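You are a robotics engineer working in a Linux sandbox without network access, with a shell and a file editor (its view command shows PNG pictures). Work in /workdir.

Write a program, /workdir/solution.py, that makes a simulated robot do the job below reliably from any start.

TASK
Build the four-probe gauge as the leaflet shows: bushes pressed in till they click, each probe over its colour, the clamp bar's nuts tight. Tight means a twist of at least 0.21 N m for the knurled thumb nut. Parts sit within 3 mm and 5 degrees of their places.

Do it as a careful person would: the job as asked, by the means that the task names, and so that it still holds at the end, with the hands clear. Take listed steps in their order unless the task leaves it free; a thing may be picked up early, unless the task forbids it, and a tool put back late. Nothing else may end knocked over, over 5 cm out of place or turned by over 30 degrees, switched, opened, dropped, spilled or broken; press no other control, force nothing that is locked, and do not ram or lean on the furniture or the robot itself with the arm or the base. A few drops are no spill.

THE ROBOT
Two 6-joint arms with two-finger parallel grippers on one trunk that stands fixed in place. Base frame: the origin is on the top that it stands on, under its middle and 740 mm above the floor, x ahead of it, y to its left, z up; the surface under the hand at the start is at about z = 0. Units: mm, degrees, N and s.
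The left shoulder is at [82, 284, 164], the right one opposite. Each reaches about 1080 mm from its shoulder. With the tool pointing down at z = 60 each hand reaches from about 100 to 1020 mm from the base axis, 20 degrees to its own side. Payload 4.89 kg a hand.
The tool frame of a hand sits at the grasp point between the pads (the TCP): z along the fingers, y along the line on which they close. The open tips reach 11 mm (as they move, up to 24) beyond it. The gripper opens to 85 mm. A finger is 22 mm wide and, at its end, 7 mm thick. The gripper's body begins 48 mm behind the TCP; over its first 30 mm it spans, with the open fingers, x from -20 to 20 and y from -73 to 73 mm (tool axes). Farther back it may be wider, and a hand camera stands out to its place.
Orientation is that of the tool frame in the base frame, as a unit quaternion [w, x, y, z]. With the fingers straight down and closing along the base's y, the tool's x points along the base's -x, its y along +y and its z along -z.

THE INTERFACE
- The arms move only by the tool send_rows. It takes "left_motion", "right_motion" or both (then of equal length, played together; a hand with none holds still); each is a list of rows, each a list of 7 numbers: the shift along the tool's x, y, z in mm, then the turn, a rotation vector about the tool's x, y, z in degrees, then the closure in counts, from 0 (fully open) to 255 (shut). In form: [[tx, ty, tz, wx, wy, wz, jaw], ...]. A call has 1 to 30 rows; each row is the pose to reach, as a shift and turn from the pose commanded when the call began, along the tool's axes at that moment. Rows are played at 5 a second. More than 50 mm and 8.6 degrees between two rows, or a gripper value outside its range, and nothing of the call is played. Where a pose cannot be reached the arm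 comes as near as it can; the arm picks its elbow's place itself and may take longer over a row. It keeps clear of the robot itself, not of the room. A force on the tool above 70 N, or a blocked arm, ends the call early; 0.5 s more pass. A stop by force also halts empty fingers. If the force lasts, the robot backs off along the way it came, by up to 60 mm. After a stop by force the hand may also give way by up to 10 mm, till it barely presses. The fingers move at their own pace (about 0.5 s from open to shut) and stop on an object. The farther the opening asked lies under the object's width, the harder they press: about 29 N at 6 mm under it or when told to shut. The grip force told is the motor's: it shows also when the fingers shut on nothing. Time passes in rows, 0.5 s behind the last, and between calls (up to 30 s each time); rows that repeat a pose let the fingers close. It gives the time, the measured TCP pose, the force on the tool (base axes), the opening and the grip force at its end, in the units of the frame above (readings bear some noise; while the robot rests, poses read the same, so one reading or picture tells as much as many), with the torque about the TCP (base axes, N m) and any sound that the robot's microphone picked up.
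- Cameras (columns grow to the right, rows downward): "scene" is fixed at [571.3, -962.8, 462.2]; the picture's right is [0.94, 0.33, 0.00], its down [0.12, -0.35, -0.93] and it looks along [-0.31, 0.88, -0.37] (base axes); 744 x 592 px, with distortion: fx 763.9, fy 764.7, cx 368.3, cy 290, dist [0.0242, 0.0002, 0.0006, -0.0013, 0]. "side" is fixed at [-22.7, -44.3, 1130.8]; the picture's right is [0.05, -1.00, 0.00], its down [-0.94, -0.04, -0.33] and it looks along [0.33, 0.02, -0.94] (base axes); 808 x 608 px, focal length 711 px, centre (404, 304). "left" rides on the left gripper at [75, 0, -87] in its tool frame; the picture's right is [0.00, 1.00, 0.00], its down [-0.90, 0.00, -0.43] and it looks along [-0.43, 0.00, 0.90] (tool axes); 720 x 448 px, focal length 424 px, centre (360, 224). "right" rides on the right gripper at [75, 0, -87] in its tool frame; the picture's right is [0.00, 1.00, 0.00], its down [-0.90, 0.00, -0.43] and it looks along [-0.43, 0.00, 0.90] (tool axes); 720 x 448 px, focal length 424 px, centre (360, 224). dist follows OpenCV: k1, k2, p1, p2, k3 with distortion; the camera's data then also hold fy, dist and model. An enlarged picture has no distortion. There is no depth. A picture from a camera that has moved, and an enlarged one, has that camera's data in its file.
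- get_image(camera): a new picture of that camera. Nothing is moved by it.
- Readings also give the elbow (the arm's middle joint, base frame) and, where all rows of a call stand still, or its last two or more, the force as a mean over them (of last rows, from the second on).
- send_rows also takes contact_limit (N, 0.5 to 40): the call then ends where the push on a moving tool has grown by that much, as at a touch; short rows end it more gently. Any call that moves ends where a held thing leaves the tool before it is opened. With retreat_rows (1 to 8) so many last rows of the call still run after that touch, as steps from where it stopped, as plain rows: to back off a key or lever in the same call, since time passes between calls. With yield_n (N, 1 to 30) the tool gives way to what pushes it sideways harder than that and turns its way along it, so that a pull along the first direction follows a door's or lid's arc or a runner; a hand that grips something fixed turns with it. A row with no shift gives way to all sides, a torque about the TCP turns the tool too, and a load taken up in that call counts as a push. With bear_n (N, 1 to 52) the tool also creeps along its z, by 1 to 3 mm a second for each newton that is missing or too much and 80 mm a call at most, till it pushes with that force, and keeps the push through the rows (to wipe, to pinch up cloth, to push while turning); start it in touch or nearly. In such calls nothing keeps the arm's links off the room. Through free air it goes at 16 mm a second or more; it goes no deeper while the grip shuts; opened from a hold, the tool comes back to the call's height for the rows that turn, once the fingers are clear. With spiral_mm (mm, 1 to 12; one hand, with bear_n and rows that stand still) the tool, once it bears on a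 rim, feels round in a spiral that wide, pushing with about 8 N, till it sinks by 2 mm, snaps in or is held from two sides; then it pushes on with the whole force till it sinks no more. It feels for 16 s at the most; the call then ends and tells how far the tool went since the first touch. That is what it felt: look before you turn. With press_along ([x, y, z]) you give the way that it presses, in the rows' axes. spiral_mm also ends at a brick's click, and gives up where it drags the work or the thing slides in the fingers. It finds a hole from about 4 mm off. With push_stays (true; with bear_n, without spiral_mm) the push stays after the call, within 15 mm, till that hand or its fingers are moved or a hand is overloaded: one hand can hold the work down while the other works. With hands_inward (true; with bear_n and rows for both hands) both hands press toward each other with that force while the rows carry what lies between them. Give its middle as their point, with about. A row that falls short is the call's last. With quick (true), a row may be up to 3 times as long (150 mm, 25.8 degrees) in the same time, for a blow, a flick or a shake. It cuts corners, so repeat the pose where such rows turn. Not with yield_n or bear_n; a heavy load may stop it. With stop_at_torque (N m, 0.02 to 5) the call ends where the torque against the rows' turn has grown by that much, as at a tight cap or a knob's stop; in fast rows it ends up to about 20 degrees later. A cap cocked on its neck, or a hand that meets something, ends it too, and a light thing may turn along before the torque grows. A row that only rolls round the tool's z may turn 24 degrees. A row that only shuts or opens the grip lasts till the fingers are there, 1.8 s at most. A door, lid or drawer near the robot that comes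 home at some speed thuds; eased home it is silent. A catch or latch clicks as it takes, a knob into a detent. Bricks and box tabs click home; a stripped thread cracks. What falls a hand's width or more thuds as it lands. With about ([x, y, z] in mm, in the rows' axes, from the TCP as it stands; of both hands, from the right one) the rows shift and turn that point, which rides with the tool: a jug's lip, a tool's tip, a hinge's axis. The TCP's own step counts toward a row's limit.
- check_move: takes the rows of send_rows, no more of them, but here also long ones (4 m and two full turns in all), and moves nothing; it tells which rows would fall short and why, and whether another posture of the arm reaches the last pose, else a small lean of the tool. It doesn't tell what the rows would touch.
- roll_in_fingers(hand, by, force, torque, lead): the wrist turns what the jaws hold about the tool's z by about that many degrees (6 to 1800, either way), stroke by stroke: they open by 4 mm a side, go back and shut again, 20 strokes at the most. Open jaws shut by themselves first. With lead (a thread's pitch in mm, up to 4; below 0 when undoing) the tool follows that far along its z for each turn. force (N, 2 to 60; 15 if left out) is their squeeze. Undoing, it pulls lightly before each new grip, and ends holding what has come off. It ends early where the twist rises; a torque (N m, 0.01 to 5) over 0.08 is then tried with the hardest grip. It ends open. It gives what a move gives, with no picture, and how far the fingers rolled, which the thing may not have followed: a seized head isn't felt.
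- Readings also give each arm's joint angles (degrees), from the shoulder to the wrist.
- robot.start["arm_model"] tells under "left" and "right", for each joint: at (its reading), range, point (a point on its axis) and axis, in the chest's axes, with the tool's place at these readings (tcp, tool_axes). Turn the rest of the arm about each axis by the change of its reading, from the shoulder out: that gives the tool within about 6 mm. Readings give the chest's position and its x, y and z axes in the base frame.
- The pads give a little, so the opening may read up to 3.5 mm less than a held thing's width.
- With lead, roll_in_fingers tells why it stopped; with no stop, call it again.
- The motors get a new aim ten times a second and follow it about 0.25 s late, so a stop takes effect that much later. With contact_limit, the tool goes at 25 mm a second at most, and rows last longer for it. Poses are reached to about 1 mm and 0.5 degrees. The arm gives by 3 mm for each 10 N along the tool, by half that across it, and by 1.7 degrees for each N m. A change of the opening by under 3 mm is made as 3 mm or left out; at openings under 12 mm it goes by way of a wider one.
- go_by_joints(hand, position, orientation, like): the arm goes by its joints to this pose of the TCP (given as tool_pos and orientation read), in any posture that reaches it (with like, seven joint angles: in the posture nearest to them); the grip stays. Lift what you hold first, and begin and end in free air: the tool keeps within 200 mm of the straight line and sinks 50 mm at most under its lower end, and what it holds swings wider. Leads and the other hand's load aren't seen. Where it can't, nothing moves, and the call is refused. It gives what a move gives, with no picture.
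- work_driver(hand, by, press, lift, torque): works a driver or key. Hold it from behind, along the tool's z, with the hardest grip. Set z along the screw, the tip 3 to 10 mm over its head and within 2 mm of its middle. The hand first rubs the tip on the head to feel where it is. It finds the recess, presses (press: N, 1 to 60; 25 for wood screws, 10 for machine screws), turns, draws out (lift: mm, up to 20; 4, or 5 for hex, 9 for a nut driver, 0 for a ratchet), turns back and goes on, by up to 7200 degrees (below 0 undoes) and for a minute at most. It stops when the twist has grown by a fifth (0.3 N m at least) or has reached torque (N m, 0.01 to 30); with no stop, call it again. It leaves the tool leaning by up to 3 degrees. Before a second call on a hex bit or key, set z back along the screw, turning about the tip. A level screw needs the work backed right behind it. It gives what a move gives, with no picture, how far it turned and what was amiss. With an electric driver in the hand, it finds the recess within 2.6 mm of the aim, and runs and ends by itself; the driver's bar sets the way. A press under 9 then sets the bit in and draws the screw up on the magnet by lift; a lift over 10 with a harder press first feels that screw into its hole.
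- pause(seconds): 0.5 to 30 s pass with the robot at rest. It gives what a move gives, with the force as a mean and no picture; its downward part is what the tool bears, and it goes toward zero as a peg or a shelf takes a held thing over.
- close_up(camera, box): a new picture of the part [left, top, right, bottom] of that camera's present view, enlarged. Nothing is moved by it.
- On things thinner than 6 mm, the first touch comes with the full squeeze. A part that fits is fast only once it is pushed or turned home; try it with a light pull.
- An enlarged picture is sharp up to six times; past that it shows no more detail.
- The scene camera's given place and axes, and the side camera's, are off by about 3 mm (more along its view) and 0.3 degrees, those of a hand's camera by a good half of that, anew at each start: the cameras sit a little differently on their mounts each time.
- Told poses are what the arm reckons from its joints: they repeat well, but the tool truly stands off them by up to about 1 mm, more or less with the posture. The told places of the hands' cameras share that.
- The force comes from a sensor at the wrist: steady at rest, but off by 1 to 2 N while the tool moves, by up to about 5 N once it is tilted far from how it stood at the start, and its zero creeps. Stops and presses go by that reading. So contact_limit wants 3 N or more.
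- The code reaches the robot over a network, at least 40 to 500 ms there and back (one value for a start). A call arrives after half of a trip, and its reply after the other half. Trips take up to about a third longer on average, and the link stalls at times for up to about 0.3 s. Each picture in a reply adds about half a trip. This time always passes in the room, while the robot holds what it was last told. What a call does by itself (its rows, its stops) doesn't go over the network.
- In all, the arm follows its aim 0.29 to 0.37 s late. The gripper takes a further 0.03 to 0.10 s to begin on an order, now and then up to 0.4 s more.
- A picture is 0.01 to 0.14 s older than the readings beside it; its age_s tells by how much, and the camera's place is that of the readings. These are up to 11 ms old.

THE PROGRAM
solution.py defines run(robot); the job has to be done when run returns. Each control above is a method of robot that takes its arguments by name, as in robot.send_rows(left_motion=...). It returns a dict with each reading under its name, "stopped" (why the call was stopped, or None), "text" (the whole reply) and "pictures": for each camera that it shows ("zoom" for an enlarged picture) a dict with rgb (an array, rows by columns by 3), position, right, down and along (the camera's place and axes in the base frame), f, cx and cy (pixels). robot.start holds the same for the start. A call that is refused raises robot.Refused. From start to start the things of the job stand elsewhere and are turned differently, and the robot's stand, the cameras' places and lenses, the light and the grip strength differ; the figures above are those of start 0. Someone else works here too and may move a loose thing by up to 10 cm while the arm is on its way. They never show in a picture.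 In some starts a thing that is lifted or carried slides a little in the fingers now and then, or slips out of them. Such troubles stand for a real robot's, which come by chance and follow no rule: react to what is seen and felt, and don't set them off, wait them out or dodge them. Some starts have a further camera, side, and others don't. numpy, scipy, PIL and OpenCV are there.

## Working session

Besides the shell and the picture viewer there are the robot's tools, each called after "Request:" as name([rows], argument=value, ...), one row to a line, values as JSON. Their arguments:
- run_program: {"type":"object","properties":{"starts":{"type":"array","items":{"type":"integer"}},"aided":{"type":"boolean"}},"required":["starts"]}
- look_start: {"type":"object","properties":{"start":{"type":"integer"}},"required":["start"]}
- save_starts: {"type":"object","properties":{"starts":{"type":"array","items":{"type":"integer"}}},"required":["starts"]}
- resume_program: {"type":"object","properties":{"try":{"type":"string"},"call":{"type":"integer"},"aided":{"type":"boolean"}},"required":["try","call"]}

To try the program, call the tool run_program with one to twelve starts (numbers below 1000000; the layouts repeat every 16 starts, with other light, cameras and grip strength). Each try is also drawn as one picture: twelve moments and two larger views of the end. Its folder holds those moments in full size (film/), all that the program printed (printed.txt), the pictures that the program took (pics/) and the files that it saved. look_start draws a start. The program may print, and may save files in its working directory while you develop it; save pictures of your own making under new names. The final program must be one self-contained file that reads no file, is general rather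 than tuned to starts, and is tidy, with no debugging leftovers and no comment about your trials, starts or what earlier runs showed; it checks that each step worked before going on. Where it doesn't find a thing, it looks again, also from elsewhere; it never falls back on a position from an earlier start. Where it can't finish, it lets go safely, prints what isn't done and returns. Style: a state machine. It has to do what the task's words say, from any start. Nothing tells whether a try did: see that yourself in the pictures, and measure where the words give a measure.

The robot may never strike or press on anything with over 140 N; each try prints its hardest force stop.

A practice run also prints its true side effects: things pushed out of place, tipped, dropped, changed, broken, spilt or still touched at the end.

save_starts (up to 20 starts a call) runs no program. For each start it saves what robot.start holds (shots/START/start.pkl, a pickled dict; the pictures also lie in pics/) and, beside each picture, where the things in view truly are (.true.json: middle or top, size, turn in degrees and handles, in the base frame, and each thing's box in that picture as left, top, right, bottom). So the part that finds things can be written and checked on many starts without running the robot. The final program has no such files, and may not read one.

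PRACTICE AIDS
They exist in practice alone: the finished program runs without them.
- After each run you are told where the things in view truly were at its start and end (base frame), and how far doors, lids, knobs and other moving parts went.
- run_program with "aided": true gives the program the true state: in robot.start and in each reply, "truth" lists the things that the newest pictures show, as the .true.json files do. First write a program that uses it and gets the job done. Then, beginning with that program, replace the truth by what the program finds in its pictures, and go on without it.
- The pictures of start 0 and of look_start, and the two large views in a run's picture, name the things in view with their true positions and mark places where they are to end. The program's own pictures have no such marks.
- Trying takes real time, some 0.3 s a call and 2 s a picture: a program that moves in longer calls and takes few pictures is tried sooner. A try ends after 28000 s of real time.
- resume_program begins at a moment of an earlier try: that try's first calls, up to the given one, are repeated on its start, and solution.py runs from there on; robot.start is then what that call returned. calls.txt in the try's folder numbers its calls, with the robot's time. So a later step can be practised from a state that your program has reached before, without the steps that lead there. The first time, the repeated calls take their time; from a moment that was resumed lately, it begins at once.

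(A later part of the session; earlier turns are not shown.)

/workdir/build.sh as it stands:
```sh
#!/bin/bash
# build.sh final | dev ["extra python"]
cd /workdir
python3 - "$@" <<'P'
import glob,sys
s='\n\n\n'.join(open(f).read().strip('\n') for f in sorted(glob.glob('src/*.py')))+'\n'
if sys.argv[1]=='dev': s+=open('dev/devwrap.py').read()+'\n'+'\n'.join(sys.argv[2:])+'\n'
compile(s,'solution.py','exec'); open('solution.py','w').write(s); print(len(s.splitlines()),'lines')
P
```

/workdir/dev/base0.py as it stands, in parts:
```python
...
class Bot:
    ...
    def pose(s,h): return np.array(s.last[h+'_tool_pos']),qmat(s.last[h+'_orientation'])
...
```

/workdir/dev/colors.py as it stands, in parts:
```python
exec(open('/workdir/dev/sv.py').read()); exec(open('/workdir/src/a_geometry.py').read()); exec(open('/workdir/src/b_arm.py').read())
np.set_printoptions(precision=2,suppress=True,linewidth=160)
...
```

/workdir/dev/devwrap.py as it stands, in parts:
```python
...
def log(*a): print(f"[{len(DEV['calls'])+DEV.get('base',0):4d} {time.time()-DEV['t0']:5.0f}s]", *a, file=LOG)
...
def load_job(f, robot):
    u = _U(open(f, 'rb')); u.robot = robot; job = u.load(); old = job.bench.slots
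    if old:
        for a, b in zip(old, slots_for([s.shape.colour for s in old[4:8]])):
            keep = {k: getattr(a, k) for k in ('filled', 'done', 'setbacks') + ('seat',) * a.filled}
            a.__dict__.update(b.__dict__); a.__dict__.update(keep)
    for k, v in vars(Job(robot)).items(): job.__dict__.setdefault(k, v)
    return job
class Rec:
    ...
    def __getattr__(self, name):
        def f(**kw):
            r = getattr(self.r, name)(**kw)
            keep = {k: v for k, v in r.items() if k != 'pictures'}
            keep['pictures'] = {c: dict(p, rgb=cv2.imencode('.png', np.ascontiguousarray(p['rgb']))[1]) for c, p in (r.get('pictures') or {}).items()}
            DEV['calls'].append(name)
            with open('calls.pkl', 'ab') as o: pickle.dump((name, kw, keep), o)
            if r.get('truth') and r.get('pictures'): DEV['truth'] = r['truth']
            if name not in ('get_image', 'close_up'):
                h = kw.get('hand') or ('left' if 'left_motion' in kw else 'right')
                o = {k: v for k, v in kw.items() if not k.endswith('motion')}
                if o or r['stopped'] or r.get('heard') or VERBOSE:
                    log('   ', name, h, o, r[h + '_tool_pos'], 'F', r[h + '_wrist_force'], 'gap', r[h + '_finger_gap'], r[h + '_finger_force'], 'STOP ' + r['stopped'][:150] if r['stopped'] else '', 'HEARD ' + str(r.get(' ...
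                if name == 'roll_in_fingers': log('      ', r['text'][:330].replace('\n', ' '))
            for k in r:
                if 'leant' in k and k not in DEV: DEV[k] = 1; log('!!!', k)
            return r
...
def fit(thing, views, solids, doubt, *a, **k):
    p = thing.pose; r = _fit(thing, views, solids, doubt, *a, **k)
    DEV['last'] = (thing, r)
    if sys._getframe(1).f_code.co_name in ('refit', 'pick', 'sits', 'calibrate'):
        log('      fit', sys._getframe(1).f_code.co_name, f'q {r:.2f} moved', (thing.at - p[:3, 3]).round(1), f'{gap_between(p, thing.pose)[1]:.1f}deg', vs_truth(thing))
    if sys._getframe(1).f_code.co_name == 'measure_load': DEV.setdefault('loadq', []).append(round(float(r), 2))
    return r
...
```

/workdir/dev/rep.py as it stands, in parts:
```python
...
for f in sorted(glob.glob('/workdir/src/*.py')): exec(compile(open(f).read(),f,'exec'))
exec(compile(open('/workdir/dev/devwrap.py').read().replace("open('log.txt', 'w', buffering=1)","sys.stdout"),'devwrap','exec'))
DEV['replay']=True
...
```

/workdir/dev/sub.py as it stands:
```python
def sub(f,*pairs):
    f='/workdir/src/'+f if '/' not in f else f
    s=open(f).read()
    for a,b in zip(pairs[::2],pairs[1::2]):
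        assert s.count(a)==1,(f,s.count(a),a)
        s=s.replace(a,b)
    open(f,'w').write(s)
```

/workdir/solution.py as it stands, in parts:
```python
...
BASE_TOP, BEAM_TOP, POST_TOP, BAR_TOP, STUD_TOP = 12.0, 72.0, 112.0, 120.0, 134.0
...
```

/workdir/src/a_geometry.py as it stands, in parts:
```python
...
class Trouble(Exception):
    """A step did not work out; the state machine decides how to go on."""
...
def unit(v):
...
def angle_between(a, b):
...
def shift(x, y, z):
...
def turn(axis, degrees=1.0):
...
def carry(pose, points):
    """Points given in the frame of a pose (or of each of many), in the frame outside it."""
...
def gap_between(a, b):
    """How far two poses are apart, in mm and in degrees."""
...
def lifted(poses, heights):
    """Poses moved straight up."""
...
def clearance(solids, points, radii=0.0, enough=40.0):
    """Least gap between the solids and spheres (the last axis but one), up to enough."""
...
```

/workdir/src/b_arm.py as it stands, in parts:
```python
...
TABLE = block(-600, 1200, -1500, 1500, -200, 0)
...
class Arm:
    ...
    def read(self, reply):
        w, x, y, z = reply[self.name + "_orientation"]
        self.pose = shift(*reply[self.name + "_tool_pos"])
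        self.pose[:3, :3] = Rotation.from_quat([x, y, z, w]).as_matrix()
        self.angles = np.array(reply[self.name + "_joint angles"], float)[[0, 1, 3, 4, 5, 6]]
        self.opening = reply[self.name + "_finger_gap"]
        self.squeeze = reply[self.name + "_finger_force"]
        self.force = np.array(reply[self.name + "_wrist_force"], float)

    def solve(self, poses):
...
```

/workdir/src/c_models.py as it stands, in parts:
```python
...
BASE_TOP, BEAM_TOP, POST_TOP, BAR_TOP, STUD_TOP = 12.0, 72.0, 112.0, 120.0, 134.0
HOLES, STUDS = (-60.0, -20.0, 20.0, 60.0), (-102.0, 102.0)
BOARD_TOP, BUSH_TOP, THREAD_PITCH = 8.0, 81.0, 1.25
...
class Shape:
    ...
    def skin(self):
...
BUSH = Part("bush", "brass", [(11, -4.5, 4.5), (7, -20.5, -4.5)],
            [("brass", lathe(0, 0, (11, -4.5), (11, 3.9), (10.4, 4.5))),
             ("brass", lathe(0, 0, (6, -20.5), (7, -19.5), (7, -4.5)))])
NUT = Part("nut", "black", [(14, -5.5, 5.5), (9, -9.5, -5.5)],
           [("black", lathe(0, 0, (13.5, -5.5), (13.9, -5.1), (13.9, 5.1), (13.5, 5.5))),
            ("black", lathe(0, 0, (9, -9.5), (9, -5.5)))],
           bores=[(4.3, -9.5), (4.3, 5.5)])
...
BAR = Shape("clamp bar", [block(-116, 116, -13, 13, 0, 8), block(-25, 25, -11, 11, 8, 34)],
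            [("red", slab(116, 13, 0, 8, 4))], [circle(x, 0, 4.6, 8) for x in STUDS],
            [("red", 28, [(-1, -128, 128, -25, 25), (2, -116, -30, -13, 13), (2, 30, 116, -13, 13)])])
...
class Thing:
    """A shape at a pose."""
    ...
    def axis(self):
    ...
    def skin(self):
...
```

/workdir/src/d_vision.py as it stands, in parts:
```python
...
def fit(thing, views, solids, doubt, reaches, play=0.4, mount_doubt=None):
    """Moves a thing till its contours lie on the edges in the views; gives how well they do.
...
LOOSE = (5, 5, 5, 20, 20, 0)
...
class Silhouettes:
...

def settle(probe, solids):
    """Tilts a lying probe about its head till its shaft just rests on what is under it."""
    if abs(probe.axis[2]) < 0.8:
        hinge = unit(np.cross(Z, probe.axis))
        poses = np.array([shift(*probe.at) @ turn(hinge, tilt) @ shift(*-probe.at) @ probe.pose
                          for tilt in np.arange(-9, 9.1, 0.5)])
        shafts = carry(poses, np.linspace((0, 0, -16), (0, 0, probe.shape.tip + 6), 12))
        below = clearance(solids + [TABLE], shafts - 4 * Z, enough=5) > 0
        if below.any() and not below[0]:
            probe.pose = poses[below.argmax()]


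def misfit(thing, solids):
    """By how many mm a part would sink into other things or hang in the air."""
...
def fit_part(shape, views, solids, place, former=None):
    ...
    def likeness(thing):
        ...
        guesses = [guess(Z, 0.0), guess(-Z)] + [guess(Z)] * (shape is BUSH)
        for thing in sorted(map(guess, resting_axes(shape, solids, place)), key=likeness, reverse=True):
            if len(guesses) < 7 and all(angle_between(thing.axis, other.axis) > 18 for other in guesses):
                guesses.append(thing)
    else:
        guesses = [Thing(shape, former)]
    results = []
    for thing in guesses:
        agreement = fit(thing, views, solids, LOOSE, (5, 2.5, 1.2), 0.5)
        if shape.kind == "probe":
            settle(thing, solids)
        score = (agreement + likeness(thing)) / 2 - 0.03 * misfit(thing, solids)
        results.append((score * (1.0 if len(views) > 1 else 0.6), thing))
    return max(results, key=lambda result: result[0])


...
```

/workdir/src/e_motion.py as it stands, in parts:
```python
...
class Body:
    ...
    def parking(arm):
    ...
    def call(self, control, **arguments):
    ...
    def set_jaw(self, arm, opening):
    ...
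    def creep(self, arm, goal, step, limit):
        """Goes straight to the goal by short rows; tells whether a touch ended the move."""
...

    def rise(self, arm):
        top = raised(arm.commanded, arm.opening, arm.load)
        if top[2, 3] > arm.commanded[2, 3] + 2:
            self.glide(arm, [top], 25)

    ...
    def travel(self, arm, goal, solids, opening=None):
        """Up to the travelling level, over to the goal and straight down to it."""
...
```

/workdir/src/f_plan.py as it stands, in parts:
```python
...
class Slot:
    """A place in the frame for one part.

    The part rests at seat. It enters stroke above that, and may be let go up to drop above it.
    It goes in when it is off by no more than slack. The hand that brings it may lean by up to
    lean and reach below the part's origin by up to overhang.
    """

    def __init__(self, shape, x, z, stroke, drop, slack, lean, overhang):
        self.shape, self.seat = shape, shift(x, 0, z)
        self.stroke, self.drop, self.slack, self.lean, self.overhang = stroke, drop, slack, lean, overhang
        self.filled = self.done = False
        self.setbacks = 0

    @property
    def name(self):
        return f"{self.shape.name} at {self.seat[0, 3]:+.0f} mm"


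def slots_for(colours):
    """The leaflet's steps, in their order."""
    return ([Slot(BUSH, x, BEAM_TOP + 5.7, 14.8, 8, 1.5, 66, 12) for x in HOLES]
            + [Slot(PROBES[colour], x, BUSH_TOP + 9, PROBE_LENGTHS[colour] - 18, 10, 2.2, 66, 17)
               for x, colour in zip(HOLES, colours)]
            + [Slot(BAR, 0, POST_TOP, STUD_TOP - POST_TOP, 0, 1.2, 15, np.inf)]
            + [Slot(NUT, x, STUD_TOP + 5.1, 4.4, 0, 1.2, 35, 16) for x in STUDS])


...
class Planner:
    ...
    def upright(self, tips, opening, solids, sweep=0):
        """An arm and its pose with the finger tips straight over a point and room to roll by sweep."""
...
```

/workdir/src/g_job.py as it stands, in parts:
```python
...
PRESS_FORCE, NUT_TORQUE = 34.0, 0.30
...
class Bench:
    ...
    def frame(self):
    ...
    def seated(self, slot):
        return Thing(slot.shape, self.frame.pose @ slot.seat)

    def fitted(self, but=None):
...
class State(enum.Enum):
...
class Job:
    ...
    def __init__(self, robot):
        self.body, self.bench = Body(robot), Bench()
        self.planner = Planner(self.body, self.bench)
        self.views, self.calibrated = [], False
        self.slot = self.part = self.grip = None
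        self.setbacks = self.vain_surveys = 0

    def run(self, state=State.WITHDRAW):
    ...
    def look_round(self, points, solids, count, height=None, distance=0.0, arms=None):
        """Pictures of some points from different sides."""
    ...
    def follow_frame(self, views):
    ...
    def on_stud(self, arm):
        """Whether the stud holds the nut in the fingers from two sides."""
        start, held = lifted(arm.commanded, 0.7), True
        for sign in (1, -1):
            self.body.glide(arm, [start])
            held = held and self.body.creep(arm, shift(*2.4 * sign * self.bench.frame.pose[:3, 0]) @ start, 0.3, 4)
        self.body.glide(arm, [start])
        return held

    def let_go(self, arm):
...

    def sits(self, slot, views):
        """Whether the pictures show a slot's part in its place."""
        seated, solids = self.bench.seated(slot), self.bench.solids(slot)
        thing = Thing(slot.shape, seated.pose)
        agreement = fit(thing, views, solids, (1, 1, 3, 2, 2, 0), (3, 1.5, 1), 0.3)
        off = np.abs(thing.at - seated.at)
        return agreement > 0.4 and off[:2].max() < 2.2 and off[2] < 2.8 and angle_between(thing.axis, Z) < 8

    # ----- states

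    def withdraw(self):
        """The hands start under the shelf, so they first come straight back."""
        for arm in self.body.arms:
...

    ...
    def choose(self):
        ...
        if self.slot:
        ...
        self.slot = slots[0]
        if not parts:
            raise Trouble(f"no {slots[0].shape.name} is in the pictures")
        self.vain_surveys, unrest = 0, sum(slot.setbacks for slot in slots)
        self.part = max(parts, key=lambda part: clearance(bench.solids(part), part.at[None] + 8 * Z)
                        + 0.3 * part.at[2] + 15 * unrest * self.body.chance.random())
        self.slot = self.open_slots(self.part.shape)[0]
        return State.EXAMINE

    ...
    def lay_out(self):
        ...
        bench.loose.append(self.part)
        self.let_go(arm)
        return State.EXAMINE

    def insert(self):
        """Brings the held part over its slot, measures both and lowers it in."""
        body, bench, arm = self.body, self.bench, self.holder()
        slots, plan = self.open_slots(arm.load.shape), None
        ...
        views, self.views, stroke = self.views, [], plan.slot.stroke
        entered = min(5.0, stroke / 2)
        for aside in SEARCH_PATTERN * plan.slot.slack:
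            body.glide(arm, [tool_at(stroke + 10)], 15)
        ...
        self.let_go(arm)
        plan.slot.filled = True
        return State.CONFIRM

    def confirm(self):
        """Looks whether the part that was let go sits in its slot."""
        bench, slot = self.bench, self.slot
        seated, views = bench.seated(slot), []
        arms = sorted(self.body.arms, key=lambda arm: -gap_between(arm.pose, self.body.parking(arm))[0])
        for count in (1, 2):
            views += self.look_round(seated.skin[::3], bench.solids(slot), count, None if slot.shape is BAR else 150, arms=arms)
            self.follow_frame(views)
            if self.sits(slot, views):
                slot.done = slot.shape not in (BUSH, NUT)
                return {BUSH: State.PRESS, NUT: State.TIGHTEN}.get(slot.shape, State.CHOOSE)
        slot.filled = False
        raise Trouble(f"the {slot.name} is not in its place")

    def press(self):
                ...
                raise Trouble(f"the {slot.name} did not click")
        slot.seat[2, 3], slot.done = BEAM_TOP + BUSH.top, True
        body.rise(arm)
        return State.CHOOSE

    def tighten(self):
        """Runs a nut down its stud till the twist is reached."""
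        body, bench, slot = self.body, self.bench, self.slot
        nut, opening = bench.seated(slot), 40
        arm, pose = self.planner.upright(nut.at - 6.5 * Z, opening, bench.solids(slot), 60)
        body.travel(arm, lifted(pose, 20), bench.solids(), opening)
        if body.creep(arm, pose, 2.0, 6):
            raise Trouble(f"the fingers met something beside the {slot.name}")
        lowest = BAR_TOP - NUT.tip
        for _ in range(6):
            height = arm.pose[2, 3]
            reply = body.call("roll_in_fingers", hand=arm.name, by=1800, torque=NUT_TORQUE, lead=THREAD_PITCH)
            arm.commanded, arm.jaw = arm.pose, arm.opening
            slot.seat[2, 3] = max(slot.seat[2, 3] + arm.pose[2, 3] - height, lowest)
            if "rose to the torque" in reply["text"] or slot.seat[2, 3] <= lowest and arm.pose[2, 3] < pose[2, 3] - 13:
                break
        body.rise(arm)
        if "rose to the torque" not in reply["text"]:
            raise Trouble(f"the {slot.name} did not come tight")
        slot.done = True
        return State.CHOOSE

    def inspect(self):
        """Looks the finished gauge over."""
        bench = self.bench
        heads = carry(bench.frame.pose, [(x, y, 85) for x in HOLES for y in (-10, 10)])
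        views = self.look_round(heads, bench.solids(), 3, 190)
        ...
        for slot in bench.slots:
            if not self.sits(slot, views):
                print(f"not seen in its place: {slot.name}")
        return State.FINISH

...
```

```bash
cd /workdir && export OMP_NUM_THREADS=1 OPENBLAS_NUM_THREADS=1 && python3 - <<'P'
exec(open('/workdir/dev/sub.py').read())
sub('f_plan.py',
"[Slot(NUT, x, STUD_TOP + 5.1, 4.4, 0, 1.2, 35, 16) for x in STUDS])",
"[Slot(NUT, x, STUD_TOP + 3, 6.5, 0, 1.2, 35, 14) for x in STUDS])",
"        self.filled = self.done = False\n",
"        self.tried = self.filled = self.done = False\n")
sub('b_arm.py', """        self.force = np.array(reply[self.name + "_wrist_force"], float)\n""", "")
sub('d_vision.py',
'''def settle(probe, solids):
    """Tilts a lying probe about its head till its shaft just rests on what is under it."""
    if abs(probe.axis[2]) < 0.8:
        hinge = unit(np.cross(Z, probe.axis))
        poses = np.array([shift(*probe.at) @ turn(hinge, tilt) @ shift(*-probe.at) @ probe.pose
                          for tilt in np.arange(-9, 9.1, 0.5)])
        shafts = carry(poses, np.linspace((0, 0, -16), (0, 0, probe.shape.tip + 6), 12))
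        below = clearance(solids + [TABLE], shafts - 4 * Z, enough=5) > 0
        if below.any() and not below[0]:
            probe.pose = poses[below.argmax()]
''',
'''def settle(part, solids):
    """Corrects what the pictures show poorly: a lying probe's slope, and a nut's height in its shadow."""
    if part.shape is NUT:
        poses = lifted(part.pose, np.arange(0, 2.6, 0.25))
        undersides = carry(poses, part.shape.skin)
    elif part.shape.kind == "probe" and abs(part.axis[2]) < 0.8:
        hinge = unit(np.cross(Z, part.axis))
        poses = np.array([shift(*part.at) @ turn(hinge, tilt) @ shift(*-part.at) @ part.pose
                          for tilt in np.arange(-9, 9.1, 0.5)])
        undersides = carry(poses, np.linspace((0, 0, -16), (0, 0, part.shape.tip + 6), 12)) - 4 * Z
    else:
        return
    part.pose = next(iter(poses[clearance(solids + [TABLE], undersides, enough=5) > 0][:1]), part.pose)
''',
'''        if shape.kind == "probe":
            settle(thing, solids)
        score = (agreement + likeness(thing)) / 2 - 0.03 * misfit(thing, solids)
''',
'''        if shape is not NUT:
            settle(thing, solids)
        score = (agreement + likeness(thing)) / 2 - 0.03 * misfit(thing, solids)
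''')
P
sed -n '/^def settle/,/^def misfit/p' src/d_vision.py
```

```text
def settle(part, solids):
    """Corrects what the pictures show poorly: a lying probe's slope, and a nut's height in its shadow."""
    if part.shape is NUT:
        poses = lifted(part.pose, np.arange(0, 2.6, 0.25))
        undersides = carry(poses, part.shape.skin)
    elif part.shape.kind == "probe" and abs(part.axis[2]) < 0.8:
        hinge = unit(np.cross(Z, part.axis))
        poses = np.array([shift(*part.at) @ turn(hinge, tilt) @ shift(*-part.at) @ part.pose
                          for tilt in np.arange(-9, 9.1, 0.5)])
        undersides = carry(poses, np.linspace((0, 0, -16), (0, 0, part.shape.tip + 6), 12)) - 4 * Z
    else:
        return
    part.pose = next(iter(poses[clearance(solids + [TABLE], undersides, enough=5) > 0][:1]), part.pose)


def misfit(thing, solids):
```

```bash
cd /workdir && export OMP_NUM_THREADS=1 OPENBLAS_NUM_THREADS=1 && python3 - <<'P'
exec(open('/workdir/dev/sub.py').read())
sub('d_vision.py',
'''    part.pose = next(iter(poses[clearance(solids + [TABLE], undersides, enough=5) > 0][:1]), part.pose)
''',
'''    free = clearance(solids + [TABLE], undersides, enough=5) > 0
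    if free.argmax() > 0:
        part.pose = poses[free.argmax()]
''',
'''        agreement = fit(thing, views, solids, LOOSE, (5, 2.5, 1.2), 0.5)
        if shape is not NUT:
            settle(thing, solids)
        score = (agreement + likeness(thing)) / 2 - 0.03 * misfit(thing, solids)
''',
'''        score = (fit(thing, views, solids, LOOSE, (5, 2.5, 1.2), 0.5) + likeness(thing)) / 2
        settle(thing, solids)
        score -= 0.03 * misfit(thing, solids) + 0.02 * (thing.axis[2] < 0.98)
''')
sub('g_job.py',
"        self.setbacks = self.vain_surveys = 0\n",
"        self.setbacks = self.vain_surveys = self.lay_outs = 0\n",
"shift(*2.4 * sign * self.bench.frame.pose[:3, 0])", "shift(*3.0 * sign * self.bench.frame.pose[:3, 0])",
'''    def sits(self, slot, views):
        """Whether the pictures show a slot's part in its place."""
        seated, solids = self.bench.seated(slot), self.bench.solids(slot)
        thing = Thing(slot.shape, seated.pose)
        agreement = fit(thing, views, solids, (1, 1, 3, 2, 2, 0), (3, 1.5, 1), 0.3)
        off = np.abs(thing.at - seated.at)
        return agreement > 0.4 and off[:2].max() < 2.2 and off[2] < 2.8 and angle_between(thing.axis, Z) < 8
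''',
'''    def sits(self, slot, views, tolerance=2.8):
        """Whether the pictures show a slot's part in its place, with that tolerance in height."""
        seated, solids = self.bench.seated(slot), self.bench.solids(slot)
        thing = Thing(slot.shape, seated.pose)
        agreement = fit(thing, views, solids, (1, 1, 3, 2, 2, 0), (3, 1.5, 1), 0.3)
        off = np.abs(thing.at - seated.at)
        return agreement > 0.4 and off[:2].max() < 2.2 and off[2] < tolerance and angle_between(thing.axis, Z) < 8

    def seen_seated(self, slot, tolerance=2.8):
        """Looks at a slot, if need be from more sides; tells whether its part is in its place."""
        bench, views = self.bench, []
        arms = sorted(self.body.arms, key=lambda arm: -gap_between(arm.pose, self.body.parking(arm))[0])
        for count in (1, 2):
            views += self.look_round(bench.seated(slot).skin[::3], bench.solids(slot), count,
                                     None if slot.shape is BAR else 150, arms=arms)
            self.follow_frame(views)
            if self.sits(slot, views, tolerance):
                return True
        return False
''',
'''        bench, slot = self.bench, self.slot
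        seated, views = bench.seated(slot), []
        arms = sorted(self.body.arms, key=lambda arm: -gap_between(arm.pose, self.body.parking(arm))[0])
        for count in (1, 2):
            views += self.look_round(seated.skin[::3], bench.solids(slot), count, None if slot.shape is BAR else 150, arms=arms)
            self.follow_frame(views)
            if self.sits(slot, views):
                slot.done = slot.shape not in (BUSH, NUT)
                return {BUSH: State.PRESS, NUT: State.TIGHTEN}.get(slot.shape, State.CHOOSE)
        slot.filled = False
        raise Trouble(f"the {slot.name} is not in its place")
''',
'''        slot = self.slot
        slot.filled = self.seen_seated(slot)
        if not slot.filled:
            raise Trouble(f"the {slot.name} is not in its place")
        slot.done = slot.shape not in (BUSH, NUT)
        return {BUSH: State.PRESS, NUT: State.TIGHTEN}.get(slot.shape, State.CHOOSE)
''',
'''        if not parts:
            raise Trouble(f"no {slots[0].shape.name} is in the pictures")
''',
'''        if not parts:
            tried = [slot for slot in slots if slot.tried]
            if not tried:
                raise Trouble(f"no {slots[0].shape.name} is in the pictures")
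            self.slot = min(tried, key=lambda slot: slot.setbacks)
            return State.CONFIRM
''',
'''        self.let_go(arm)
        return State.EXAMINE
''',
'''        self.let_go(arm)
        self.lay_outs += 1
        if self.lay_outs > 2:
            raise Trouble(f"the {self.part.shape.name} has been laid out again and again")
        return State.EXAMINE
''',
'''        entered = min(5.0, stroke / 2)
''',
'''        entered, plan.slot.tried = min(5.0, stroke / 2), True
''',
'''        plan.slot.filled = True
        return State.CONFIRM
''',
'''        plan.slot.filled, self.lay_outs = True, 0
        return State.CONFIRM
''',
'''        lowest = BAR_TOP - NUT.tip
        for _ in range(6):
            height = arm.pose[2, 3]
            reply = body.call("roll_in_fingers", hand=arm.name, by=1800, torque=NUT_TORQUE, lead=THREAD_PITCH)
            arm.commanded, arm.jaw = arm.pose, arm.opening
            slot.seat[2, 3] = max(slot.seat[2, 3] + arm.pose[2, 3] - height, lowest)
            if "rose to the torque" in reply["text"] or slot.seat[2, 3] <= lowest and arm.pose[2, 3] < pose[2, 3] - 13:
                break
        body.rise(arm)
        if "rose to the torque" not in reply["text"]:
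            raise Trouble(f"the {slot.name} did not come tight")
        slot.done = True
        return State.CHOOSE
''',
'''        floor, tight = pose[2, 3] - (slot.seat[2, 3] - NUT_HOME) - 2.5, False
        for _ in range(6):
            if not tight and arm.pose[2, 3] > floor:
                tight = body.roll(arm, 1800, NUT_TORQUE, THREAD_PITCH)
        body.rise(arm)
        seen = self.seen_in_slot(slot)
        slot.done = True
        return State.CHOOSE
''')
P
```

```text
(no output)
```

```bash
cd /workdir && export OMP_NUM_THREADS=1 OPENBLAS_NUM_THREADS=1 && python3 - <<'P'
exec(open('/workdir/dev/sub.py').read())
import re
sub('f_plan.py',
'''    The part rests at seat. It enters stroke above that, and may be let go up to drop above it.
    It goes in when it is off by no more than slack. The hand that brings it may lean by up to
    lean and reach below the part's origin by up to overhang.
    """

    def __init__(self, shape, x, z, stroke, drop, slack, lean, overhang):
        self.shape, self.seat = shape, shift(x, 0, z)
''',
'''    The part rests at seat. It enters stroke above that, and may be let go up to drop above it.
    It goes in when it is off by no more than slack. The hand that brings it may lean by up to
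    lean and reach below the part's origin by up to overhang. From its seat the part is pressed
    or screwed down by travel, of which it has gone sunk.
    """

    def __init__(self, shape, x, z, stroke, drop, slack, lean, overhang, travel=0.0):
        self.shape, self.seat, self.travel, self.sunk = shape, shift(x, 0, z), travel, 0.0
''',
"        self.tried = self.filled = self.done = False\n",
"        self.tried = self.filled = self.jammed = self.done = False\n",
"14.8, 8, 1.5, 66, 12) for", "14.8, 8, 1.5, 66, 12, 1.2) for",
"6.5, 0, 1.2, 35, 14) for", "6.5, 0, 1.2, 35, 14, 7.5) for")
sub('e_motion.py',
'''    def rise(self, arm):
''',
'''    def roll(self, arm, degrees, torque, pitch):
        """Turns what is between the fingers along a thread; tells whether the torque was reached."""
        reply = self.call("roll_in_fingers", hand=arm.name, by=float(degrees), torque=torque,
                          lead=float(np.copysign(pitch, degrees)))
        arm.commanded, arm.jaw = arm.pose, arm.opening
        return "rose to the torque" in (reply["stopped"] or "")

    def rise(self, arm):
''')
s=open('src/g_job.py').read()
a=s.index('    def sits(self'); b=s.index('    # ----- states')
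s=s[:a]+'''    def depth_in(self, slot, views):
        """How far below its seat the pictures show a slot's part; None if it is not in the slot."""
        seat, solids, results = self.bench.frame.pose @ slot.seat, self.bench.solids(slot), []
        for depth in np.arange(slot.travel, -1, -3.75):
            thing = Thing(slot.shape, lifted(seat, -depth))
            agreement = fit(thing, views, solids, (1, 1, 3, 2, 2, 0), (3, 1.5, 1), 0.3)
            *aside, depth = seat[:3, 3] - thing.at
            if (agreement > 0.4 and np.abs(aside).max() < 2.2 and -2.4 < depth < slot.travel + 2.8
                    and angle_between(thing.axis, Z) < 8):
                results.append((agreement, depth))
        return max(results)[1] if results else None

    def look_into(self, slot):
        """Looks at a slot, if need be from more sides, and gives the depth of its part or None."""
        bench, views = self.bench, []
        arms = sorted(self.body.arms, key=lambda arm: -gap_between(arm.pose, self.body.parking(arm))[0])
        for count in (1, 2):
            views += self.look_round(bench.seated(slot).skin[::3], bench.solids(slot), count,
                                     None if slot.shape is BAR else 150, arms=arms)
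            self.follow_frame(views)
            depth = self.depth_in(slot, views)
            if depth is not None:
                return depth
        return None

'''+s[b:]
a=s.index('    def tighten(self'); b=s.index('    def inspect(self')
s=s[:a]+'''    def tighten(self):
        """Runs a nut down its stud till the twist is reached; one that has jammed is eased first."""
        body, bench, slot, opening = self.body, self.bench, self.slot, 40
        arm, pose = self.planner.upright(bench.seated(slot).at - 4.2 * Z, opening, bench.solids(slot), 60)
        body.travel(arm, lifted(pose, 20), bench.solids(), opening)
        if body.creep(arm, pose, 2.0, 6):
            raise Trouble(f"the fingers met something beside the {slot.name}")
        home, tight = arm.pose[2, 3] - (slot.travel - slot.sunk), False
        if slot.jammed:
            body.roll(arm, -360, 2 * NUT_TORQUE, THREAD_PITCH)
            body.set_jaw(arm, opening)
        for _ in range(6):
            turns = (arm.pose[2, 3] - home + 2.5) / THREAD_PITCH
            if not tight and turns > 0.4:
                tight = body.roll(arm, min(360 * turns, 1800), NUT_TORQUE, THREAD_PITCH)
        down = arm.pose[2, 3] < home + 1.2
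        body.rise(arm)
        if not tight:
            raise Trouble(f"the {slot.name} did not come tight")
        slot.jammed = not down and (self.look_into(slot) or 0) < slot.travel - 1.2
        if slot.jammed:
            raise Trouble(f"the {slot.name} has jammed above the bar")
        slot.sunk, slot.done = slot.travel, True
        return State.CHOOSE

'''+s[b:]
open('src/g_job.py','w').write(s)
sub('g_job.py',
'''        slot.filled = self.seen_seated(slot)
        if not slot.filled:
            raise Trouble(f"the {slot.name} is not in its place")
        slot.done = slot.shape not in (BUSH, NUT)
''',
'''        depth = self.look_into(slot)
        slot.filled = depth is not None
        if not slot.filled:
            slot.sunk = 0.0
            raise Trouble(f"the {slot.name} is not in its place")
        slot.sunk, slot.done = np.clip(depth, 0, slot.travel), not slot.travel
''',
"        return Thing(slot.shape, self.frame.pose @ slot.seat)\n",
"        return Thing(slot.shape, lifted(self.frame.pose @ slot.seat, -slot.sunk))\n",
"        slot.seat[2, 3], slot.done = BEAM_TOP + BUSH.top, True\n",
"        slot.sunk, slot.done = slot.travel, True\n",
"            if not self.sits(slot, views):\n", "            if self.depth_in(slot, views) is None:\n")
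sub('/workdir/dev/devwrap.py', "('refit', 'pick', 'sits', 'calibrate')", "('refit', 'pick', 'depth_in', 'calibrate')",
"keep = {k: getattr(a, k) for k in ('filled', 'done', 'setbacks') + ('seat',) * a.filled}",
"keep = {k: getattr(a, k) for k in ('filled', 'done', 'setbacks', 'sunk', 'tried', 'jammed') if hasattr(a, k)}",
"if name == 'roll_in_fingers': log('      ', r['text'][:330].replace('\\n', ' '))",
"if name == 'roll_in_fingers': log('       rolled', r.get('fingers rolled'), r.get('strokes'))")
P
grep -n "BAR_TOP\|\.force" src/*.py; ./build.sh dev && python3 -c "
import solution" && rm -f log.txt
```

```text
src/c_models.py:5:BASE_TOP, BEAM_TOP, POST_TOP, BAR_TOP, STUD_TOP = 12.0, 72.0, 112.0, 120.0, 134.0
2006 lines
```

```bash
cd /workdir && sed -i 's/^BASE_TOP, BEAM_TOP, POST_TOP, BAR_TOP, STUD_TOP = 12.0, 72.0, 112.0, 120.0, 134.0/BASE_TOP, BEAM_TOP, POST_TOP, STUD_TOP = 12.0, 72.0, 112.0, 134.0/' src/c_models.py && ./build.sh dev
```

```text
2006 lines
```

Request:
run_program(starts=[1,5,6,7], aided=true)

```text
start 1: the program ran to its end; ended at 1792 s after 633 calls; force stops 0; side effects: none; picture: runs/015_start1/film.png
truly, at the start (base frame, mm): gauge frame middle [293.0, -88.0, 67.0], turned -112.0 degrees; red gauge probe middle [405.0, 229.0, 15.0], turned -11.0 degrees; yellow gauge probe middle [363.0, 251.0, 48.0], turned -90.0 degrees; green gauge probe middle [229.0, 131.0, 12.0], turned -122.0 degrees; blue gauge probe middle [363.0, 203.0, 45.0], turned -90.0 degrees; red clamp bar middle [360.0, -396.0, 37.0], turned -99.0 degrees; brass guide bush middle [241.0, 263.0, 21.0], turned 111.0 degrees; brass guide bush middle [327.0, 241.0, 21.0], turned -18.0 degrees; brass guide bush middle [455.0, 34.0,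 10.0], turned -168.0 degrees; brass guide bush middle [258.0, 80.0, 21.0], turned -38.0 degrees; knurled thumb nut middle [231.0, -303.0, 12.0], turned 168.0 degrees; knurled thumb nut middle [409.0, -424.0, 12.0], turned 42.0 degrees; leaflet middle [570.0, -63.0, 133.0], turned -86.0 degrees; bush board middle [318.0, 179.0, 17.0], turned -90.0 degrees
truly, at the end (base frame, mm): gauge frame middle [292.0, -88.0, 67.0], turned -112.0 degrees; red gauge probe middle [315.0, -32.0, 68.0], turned 11.0 degrees; yellow gauge probe middle [300.0, -69.0, 59.0], turned 144.0 degrees; green gauge probe middle [284.0, -106.0, 65.0], turned -120.0 degrees; blue gauge probe middle [269.0, -143.0, 62.0], turned -61.0 degrees; red clamp bar middle [292.0, -87.0, 129.0], turned -112.0 degrees; brass guide bush middle [315.0, -32.0, 69.0], turned 71.0 degrees; brass guide bush middle [300.0, -69.0, 69.0], turned -108.0 degrees; brass guide bush middle [269.0, -143.0, 69.0], turned -37.0 degrees; brass guide bush middle [285.0, -106.0, 69.0], turned -83.0 degrees; knurled thumb nut middle [331.0, 7.0, 127.0], turned -72.0 degrees; knurled thumb nut middle [254.0, -182.0, 127.0], turned 61.0 degrees; white wiping cloth middle [254.0, -773.0, 18.0], its own corners [[295.0, -857.0, 1.0], [218.0, -820.0, 1.0], [207.0, -773.0, 1.0], [290.0, -643.0, 1.0]], 30% lying open; clamp bar board middle [316.0, -389.0, 10.0], turned -99.0 degrees; orange wiping cloth middle [15.0, -746.0, 15.0], its own corners [[-29.0, -867.0, 10.0], [9.0, -789.0, 1.0], [80.0, -643.0, 1.0], [110.0, -765.0, 1.0]], 32% lying open
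insert: the frame is not where it was
tighten: the nut at +102 mm did not come tight
not seen in its place: blue probe at +60 mm
the gauge is built
calls 633, setbacks 2, real 1621s

start 5: the program ran to its end; ended at 1438 s after 493 calls; force stops 0; side effects: none; picture: runs/015_start5/film.png
truly, at the start (base frame, mm): gauge frame middle [271.0, -85.0, 67.0], turned 8.0 degrees; red gauge probe middle [266.0, 255.0, 15.0], turned 14.0 degrees; yellow gauge probe middle [319.0, 254.0, 48.0], turned -90.0 degrees; green gauge probe middle [355.0, 75.0, 12.0], turned -14.0 degrees; blue gauge probe middle [318.0, 206.0, 45.0], turned -90.0 degrees; red clamp bar middle [306.0, -330.0, 37.0], turned -93.0 degrees; brass guide bush middle [184.0, 139.0, 21.0], turned -116.0 degrees; brass guide bush middle [363.0, 266.0, 21.0], turned 142.0 degrees; brass guide bush middle [189.0, 93.0, 21.0], turned 134.0 degrees; brass guide bush middle [273.0, 139.0, 21.0], turned -159.0 degrees; knurled thumb nut middle [358.0, -333.0, 12.0], turned 22.0 degrees; knurled thumb nut middle [207.0, -333.0, 16.0], turned 58.0 degrees; leaflet middle [525.0, -75.0, 133.0], turned -88.0 degrees; bush board middle [273.0, 182.0, 17.0], turned -90.0 degrees; clamp bar board middle [261.0, -328.0, 10.0], turned -93.0 degrees
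truly, at the end (base frame, mm): gauge frame middle [270.0, -86.0, 67.0], turned 8.0 degrees; red gauge probe middle [211.0, -94.0, 68.0], turned -11.0 degrees; yellow gauge probe middle [251.0, -88.0, 59.0], turned 146.0 degrees; green gauge probe middle [290.0, -83.0, 65.0], turned -88.0 degrees; blue gauge probe middle [330.0, -77.0, 62.0], turned -178.0 degrees; red clamp bar middle [271.0, -86.0, 129.0], turned 8.0 degrees; brass guide bush middle [211.0, -94.0, 69.0], turned -156.0 degrees; brass guide bush middle [330.0, -77.0, 69.0], turned 145.0 degrees; brass guide bush middle [290.0, -83.0, 69.0], turned 122.0 degrees; brass guide bush middle [251.0, -88.0, 69.0], turned 143.0 degrees; knurled thumb nut middle [371.0, -71.0, 127.0], turned 63.0 degrees; knurled thumb nut middle [169.0, -100.0, 127.0], turned 42.0 degrees; white wiping cloth middle [204.0, -773.0, 18.0], its own corners [[245.0, -857.0, 1.0], [168.0, -820.0, 1.0], [157.0, -773.0, 1.0], [240.0, -643.0, 1.0]], 30% lying open; clamp bar board middle [261.0, -328.0, 10.0], turned -93.0 degrees
the gauge is built
calls 493, setbacks 0, real 1373s

start 6: the program ran to its end; ended at 1774 s after 647 calls; force stops 0; side effects: none; picture: runs/015_start6/film.png
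truly, at the start (base frame, mm): gauge frame middle [363.0, -42.0, 67.0], turned -94.0 degrees; red gauge probe middle [423.0, 346.0, 7.0], turned 87.0 degrees; yellow gauge probe middle [413.0, 301.0, 48.0], turned -90.0 degrees; green gauge probe middle [355.0, 145.0, 15.0], turned -18.0 degrees; blue gauge probe middle [413.0, 253.0, 45.0], turned -90.0 degrees; red clamp bar middle [413.0, -311.0, 37.0], turned -90.0 degrees; brass guide bush middle [290.0, 282.0, 21.0], turned -174.0 degrees; brass guide bush middle [277.0, 383.0, 13.0], turned 114.0 degrees; brass guide bush middle [362.0, 238.0, 21.0], turned 136.0 degrees; brass guide bush middle [439.0, 44.0, 10.0], turned -27.0 degrees; knurled thumb nut middle [322.0, -212.0, 16.0], turned 158.0 degrees; knurled thumb nut middle [268.0, -246.0, 9.0], turned -134.0 degrees; leaflet middle [601.0, 22.0, 133.0], turned -85.0 degrees; bush board middle [368.0, 229.0, 17.0], turned -90.0 degrees; clamp bar board middle [368.0, -311.0, 10.0], turned -90.0 degrees
truly, at the end (base frame, mm): gauge frame middle [362.0, -42.0, 67.0], turned -94.0 degrees; red gauge probe middle [366.0, 18.0, 68.0], turned 94.0 degrees; yellow gauge probe middle [364.0, -22.0, 59.0], turned 146.0 degrees; green gauge probe middle [361.0, -61.0, 65.0], turned -43.0 degrees; blue gauge probe middle [358.0, -102.0, 62.0], turned -173.0 degrees; red clamp bar middle [362.0, -42.0, 129.0], turned -94.0 degrees; brass guide bush middle [360.0, -62.0, 69.0], turned 137.0 degrees; brass guide bush middle [363.0, -22.0, 69.0], turned 151.0 degrees; brass guide bush middle [358.0, -102.0, 69.0], turned 169.0 degrees; brass guide bush middle [366.0, 18.0, 69.0], turned -26.0 degrees; knurled thumb nut middle [369.0, 60.0, 127.0], turned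 127.0 degrees; knurled thumb nut middle [355.0, -144.0, 127.0], turned 161.0 degrees; white wiping cloth middle [304.0, -723.0, 18.0], its own corners [[345.0, -807.0, 1.0], [268.0, -770.0, 1.0], [257.0, -723.0, 1.0], [340.0, -593.0, 1.0]], 30% lying open; clamp bar board middle [368.0, -311.0, 10.0], turned -90.0 degrees
examine: the red probe is not where it was
pick: the nut is not where it was
tighten: the nut at -102 mm did not come tight
tighten: the nut at +102 mm did not come tight
the gauge is built
calls 647, setbacks 4, real 1608s

start 7: the program ran to its end; ended at 1531 s after 566 calls; force stops 0; side effects: none; picture: runs/015_start7/film.png
truly, at the start (base frame, mm): gauge frame middle [326.0, -85.0, 67.0], turned -115.0 degrees; red gauge probe middle [240.0, 124.0, 15.0], turned 179.0 degrees; yellow gauge probe middle [363.0, 251.0, 48.0], turned -90.0 degrees; green gauge probe middle [393.0, 76.0, 12.0], turned 6.0 degrees; blue gauge probe middle [363.0, 203.0, 45.0], turned -90.0 degrees; red clamp bar middle [363.0, -361.0, 37.0], turned -90.0 degrees; brass guide bush middle [230.0, 291.0, 13.0], turned -11.0 degrees; brass guide bush middle [402.0, 188.0, 21.0], turned -178.0 degrees; brass guide bush middle [304.0, 118.0, 21.0], turned -54.0 degrees; brass guide bush middle [203.0, 169.0, 9.0], turned -84.0 degrees; knurled thumb nut middle [320.0, -327.0, 16.0], turned 93.0 degrees; knurled thumb nut middle [286.0, -493.0, 12.0], turned -47.0 degrees; leaflet middle [551.0, -187.0, 133.0], turned -85.0 degrees; bush board middle [318.0, 179.0, 17.0], turned -90.0 degrees
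truly, at the end (base frame, mm): gauge frame middle [326.0, -85.0, 67.0], turned -115.0 degrees; red gauge probe middle [351.0, -31.0, 68.0], turned 85.0 degrees; yellow gauge probe middle [334.0, -67.0, 59.0], turned -53.0 degrees; green gauge probe middle [317.0, -103.0, 66.0], turned 106.0 degrees; blue gauge probe middle [300.0, -140.0, 62.0], turned -147.0 degrees; red clamp bar middle [326.0, -85.0, 129.0], turned 65.0 degrees; brass guide bush middle [351.0, -31.0, 69.0], turned -72.0 degrees; brass guide bush middle [317.0, -103.0, 70.0], turned 104.0 degrees; brass guide bush middle [300.0, -139.0, 69.0], turned -17.0 degrees; brass guide bush middle [334.0, -67.0, 69.0], turned -11.0 degrees; knurled thumb nut middle [282.0, -178.0, 127.0], turned 67.0 degrees; knurled thumb nut middle [369.0, 7.0, 127.0], turned 120.0 degrees; white wiping cloth middle [254.0, -773.0, 18.0], its own corners [[295.0, -857.0, 1.0], [218.0, -820.0, 1.0], [207.0, -773.0, 1.0], [290.0, -643.0, 1.0]], 30% lying open; clamp bar board middle [318.0, -361.0, 10.0], turned -90.0 degrees; orange wiping cloth middle [15.0, -746.0, 15.0], its own corners [[-29.0, -867.0, 10.0], [9.0, -789.0, 1.0], [80.0, -643.0, 1.0], [110.0, -765.0, 1.0]], 32% lying open
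lay_out: the left arm fell short (None)
not seen in its place: yellow probe at -20 mm
not seen in its place: blue probe at +60 mm
the gauge is built
calls 566, setbacks 1, real 1453s
```

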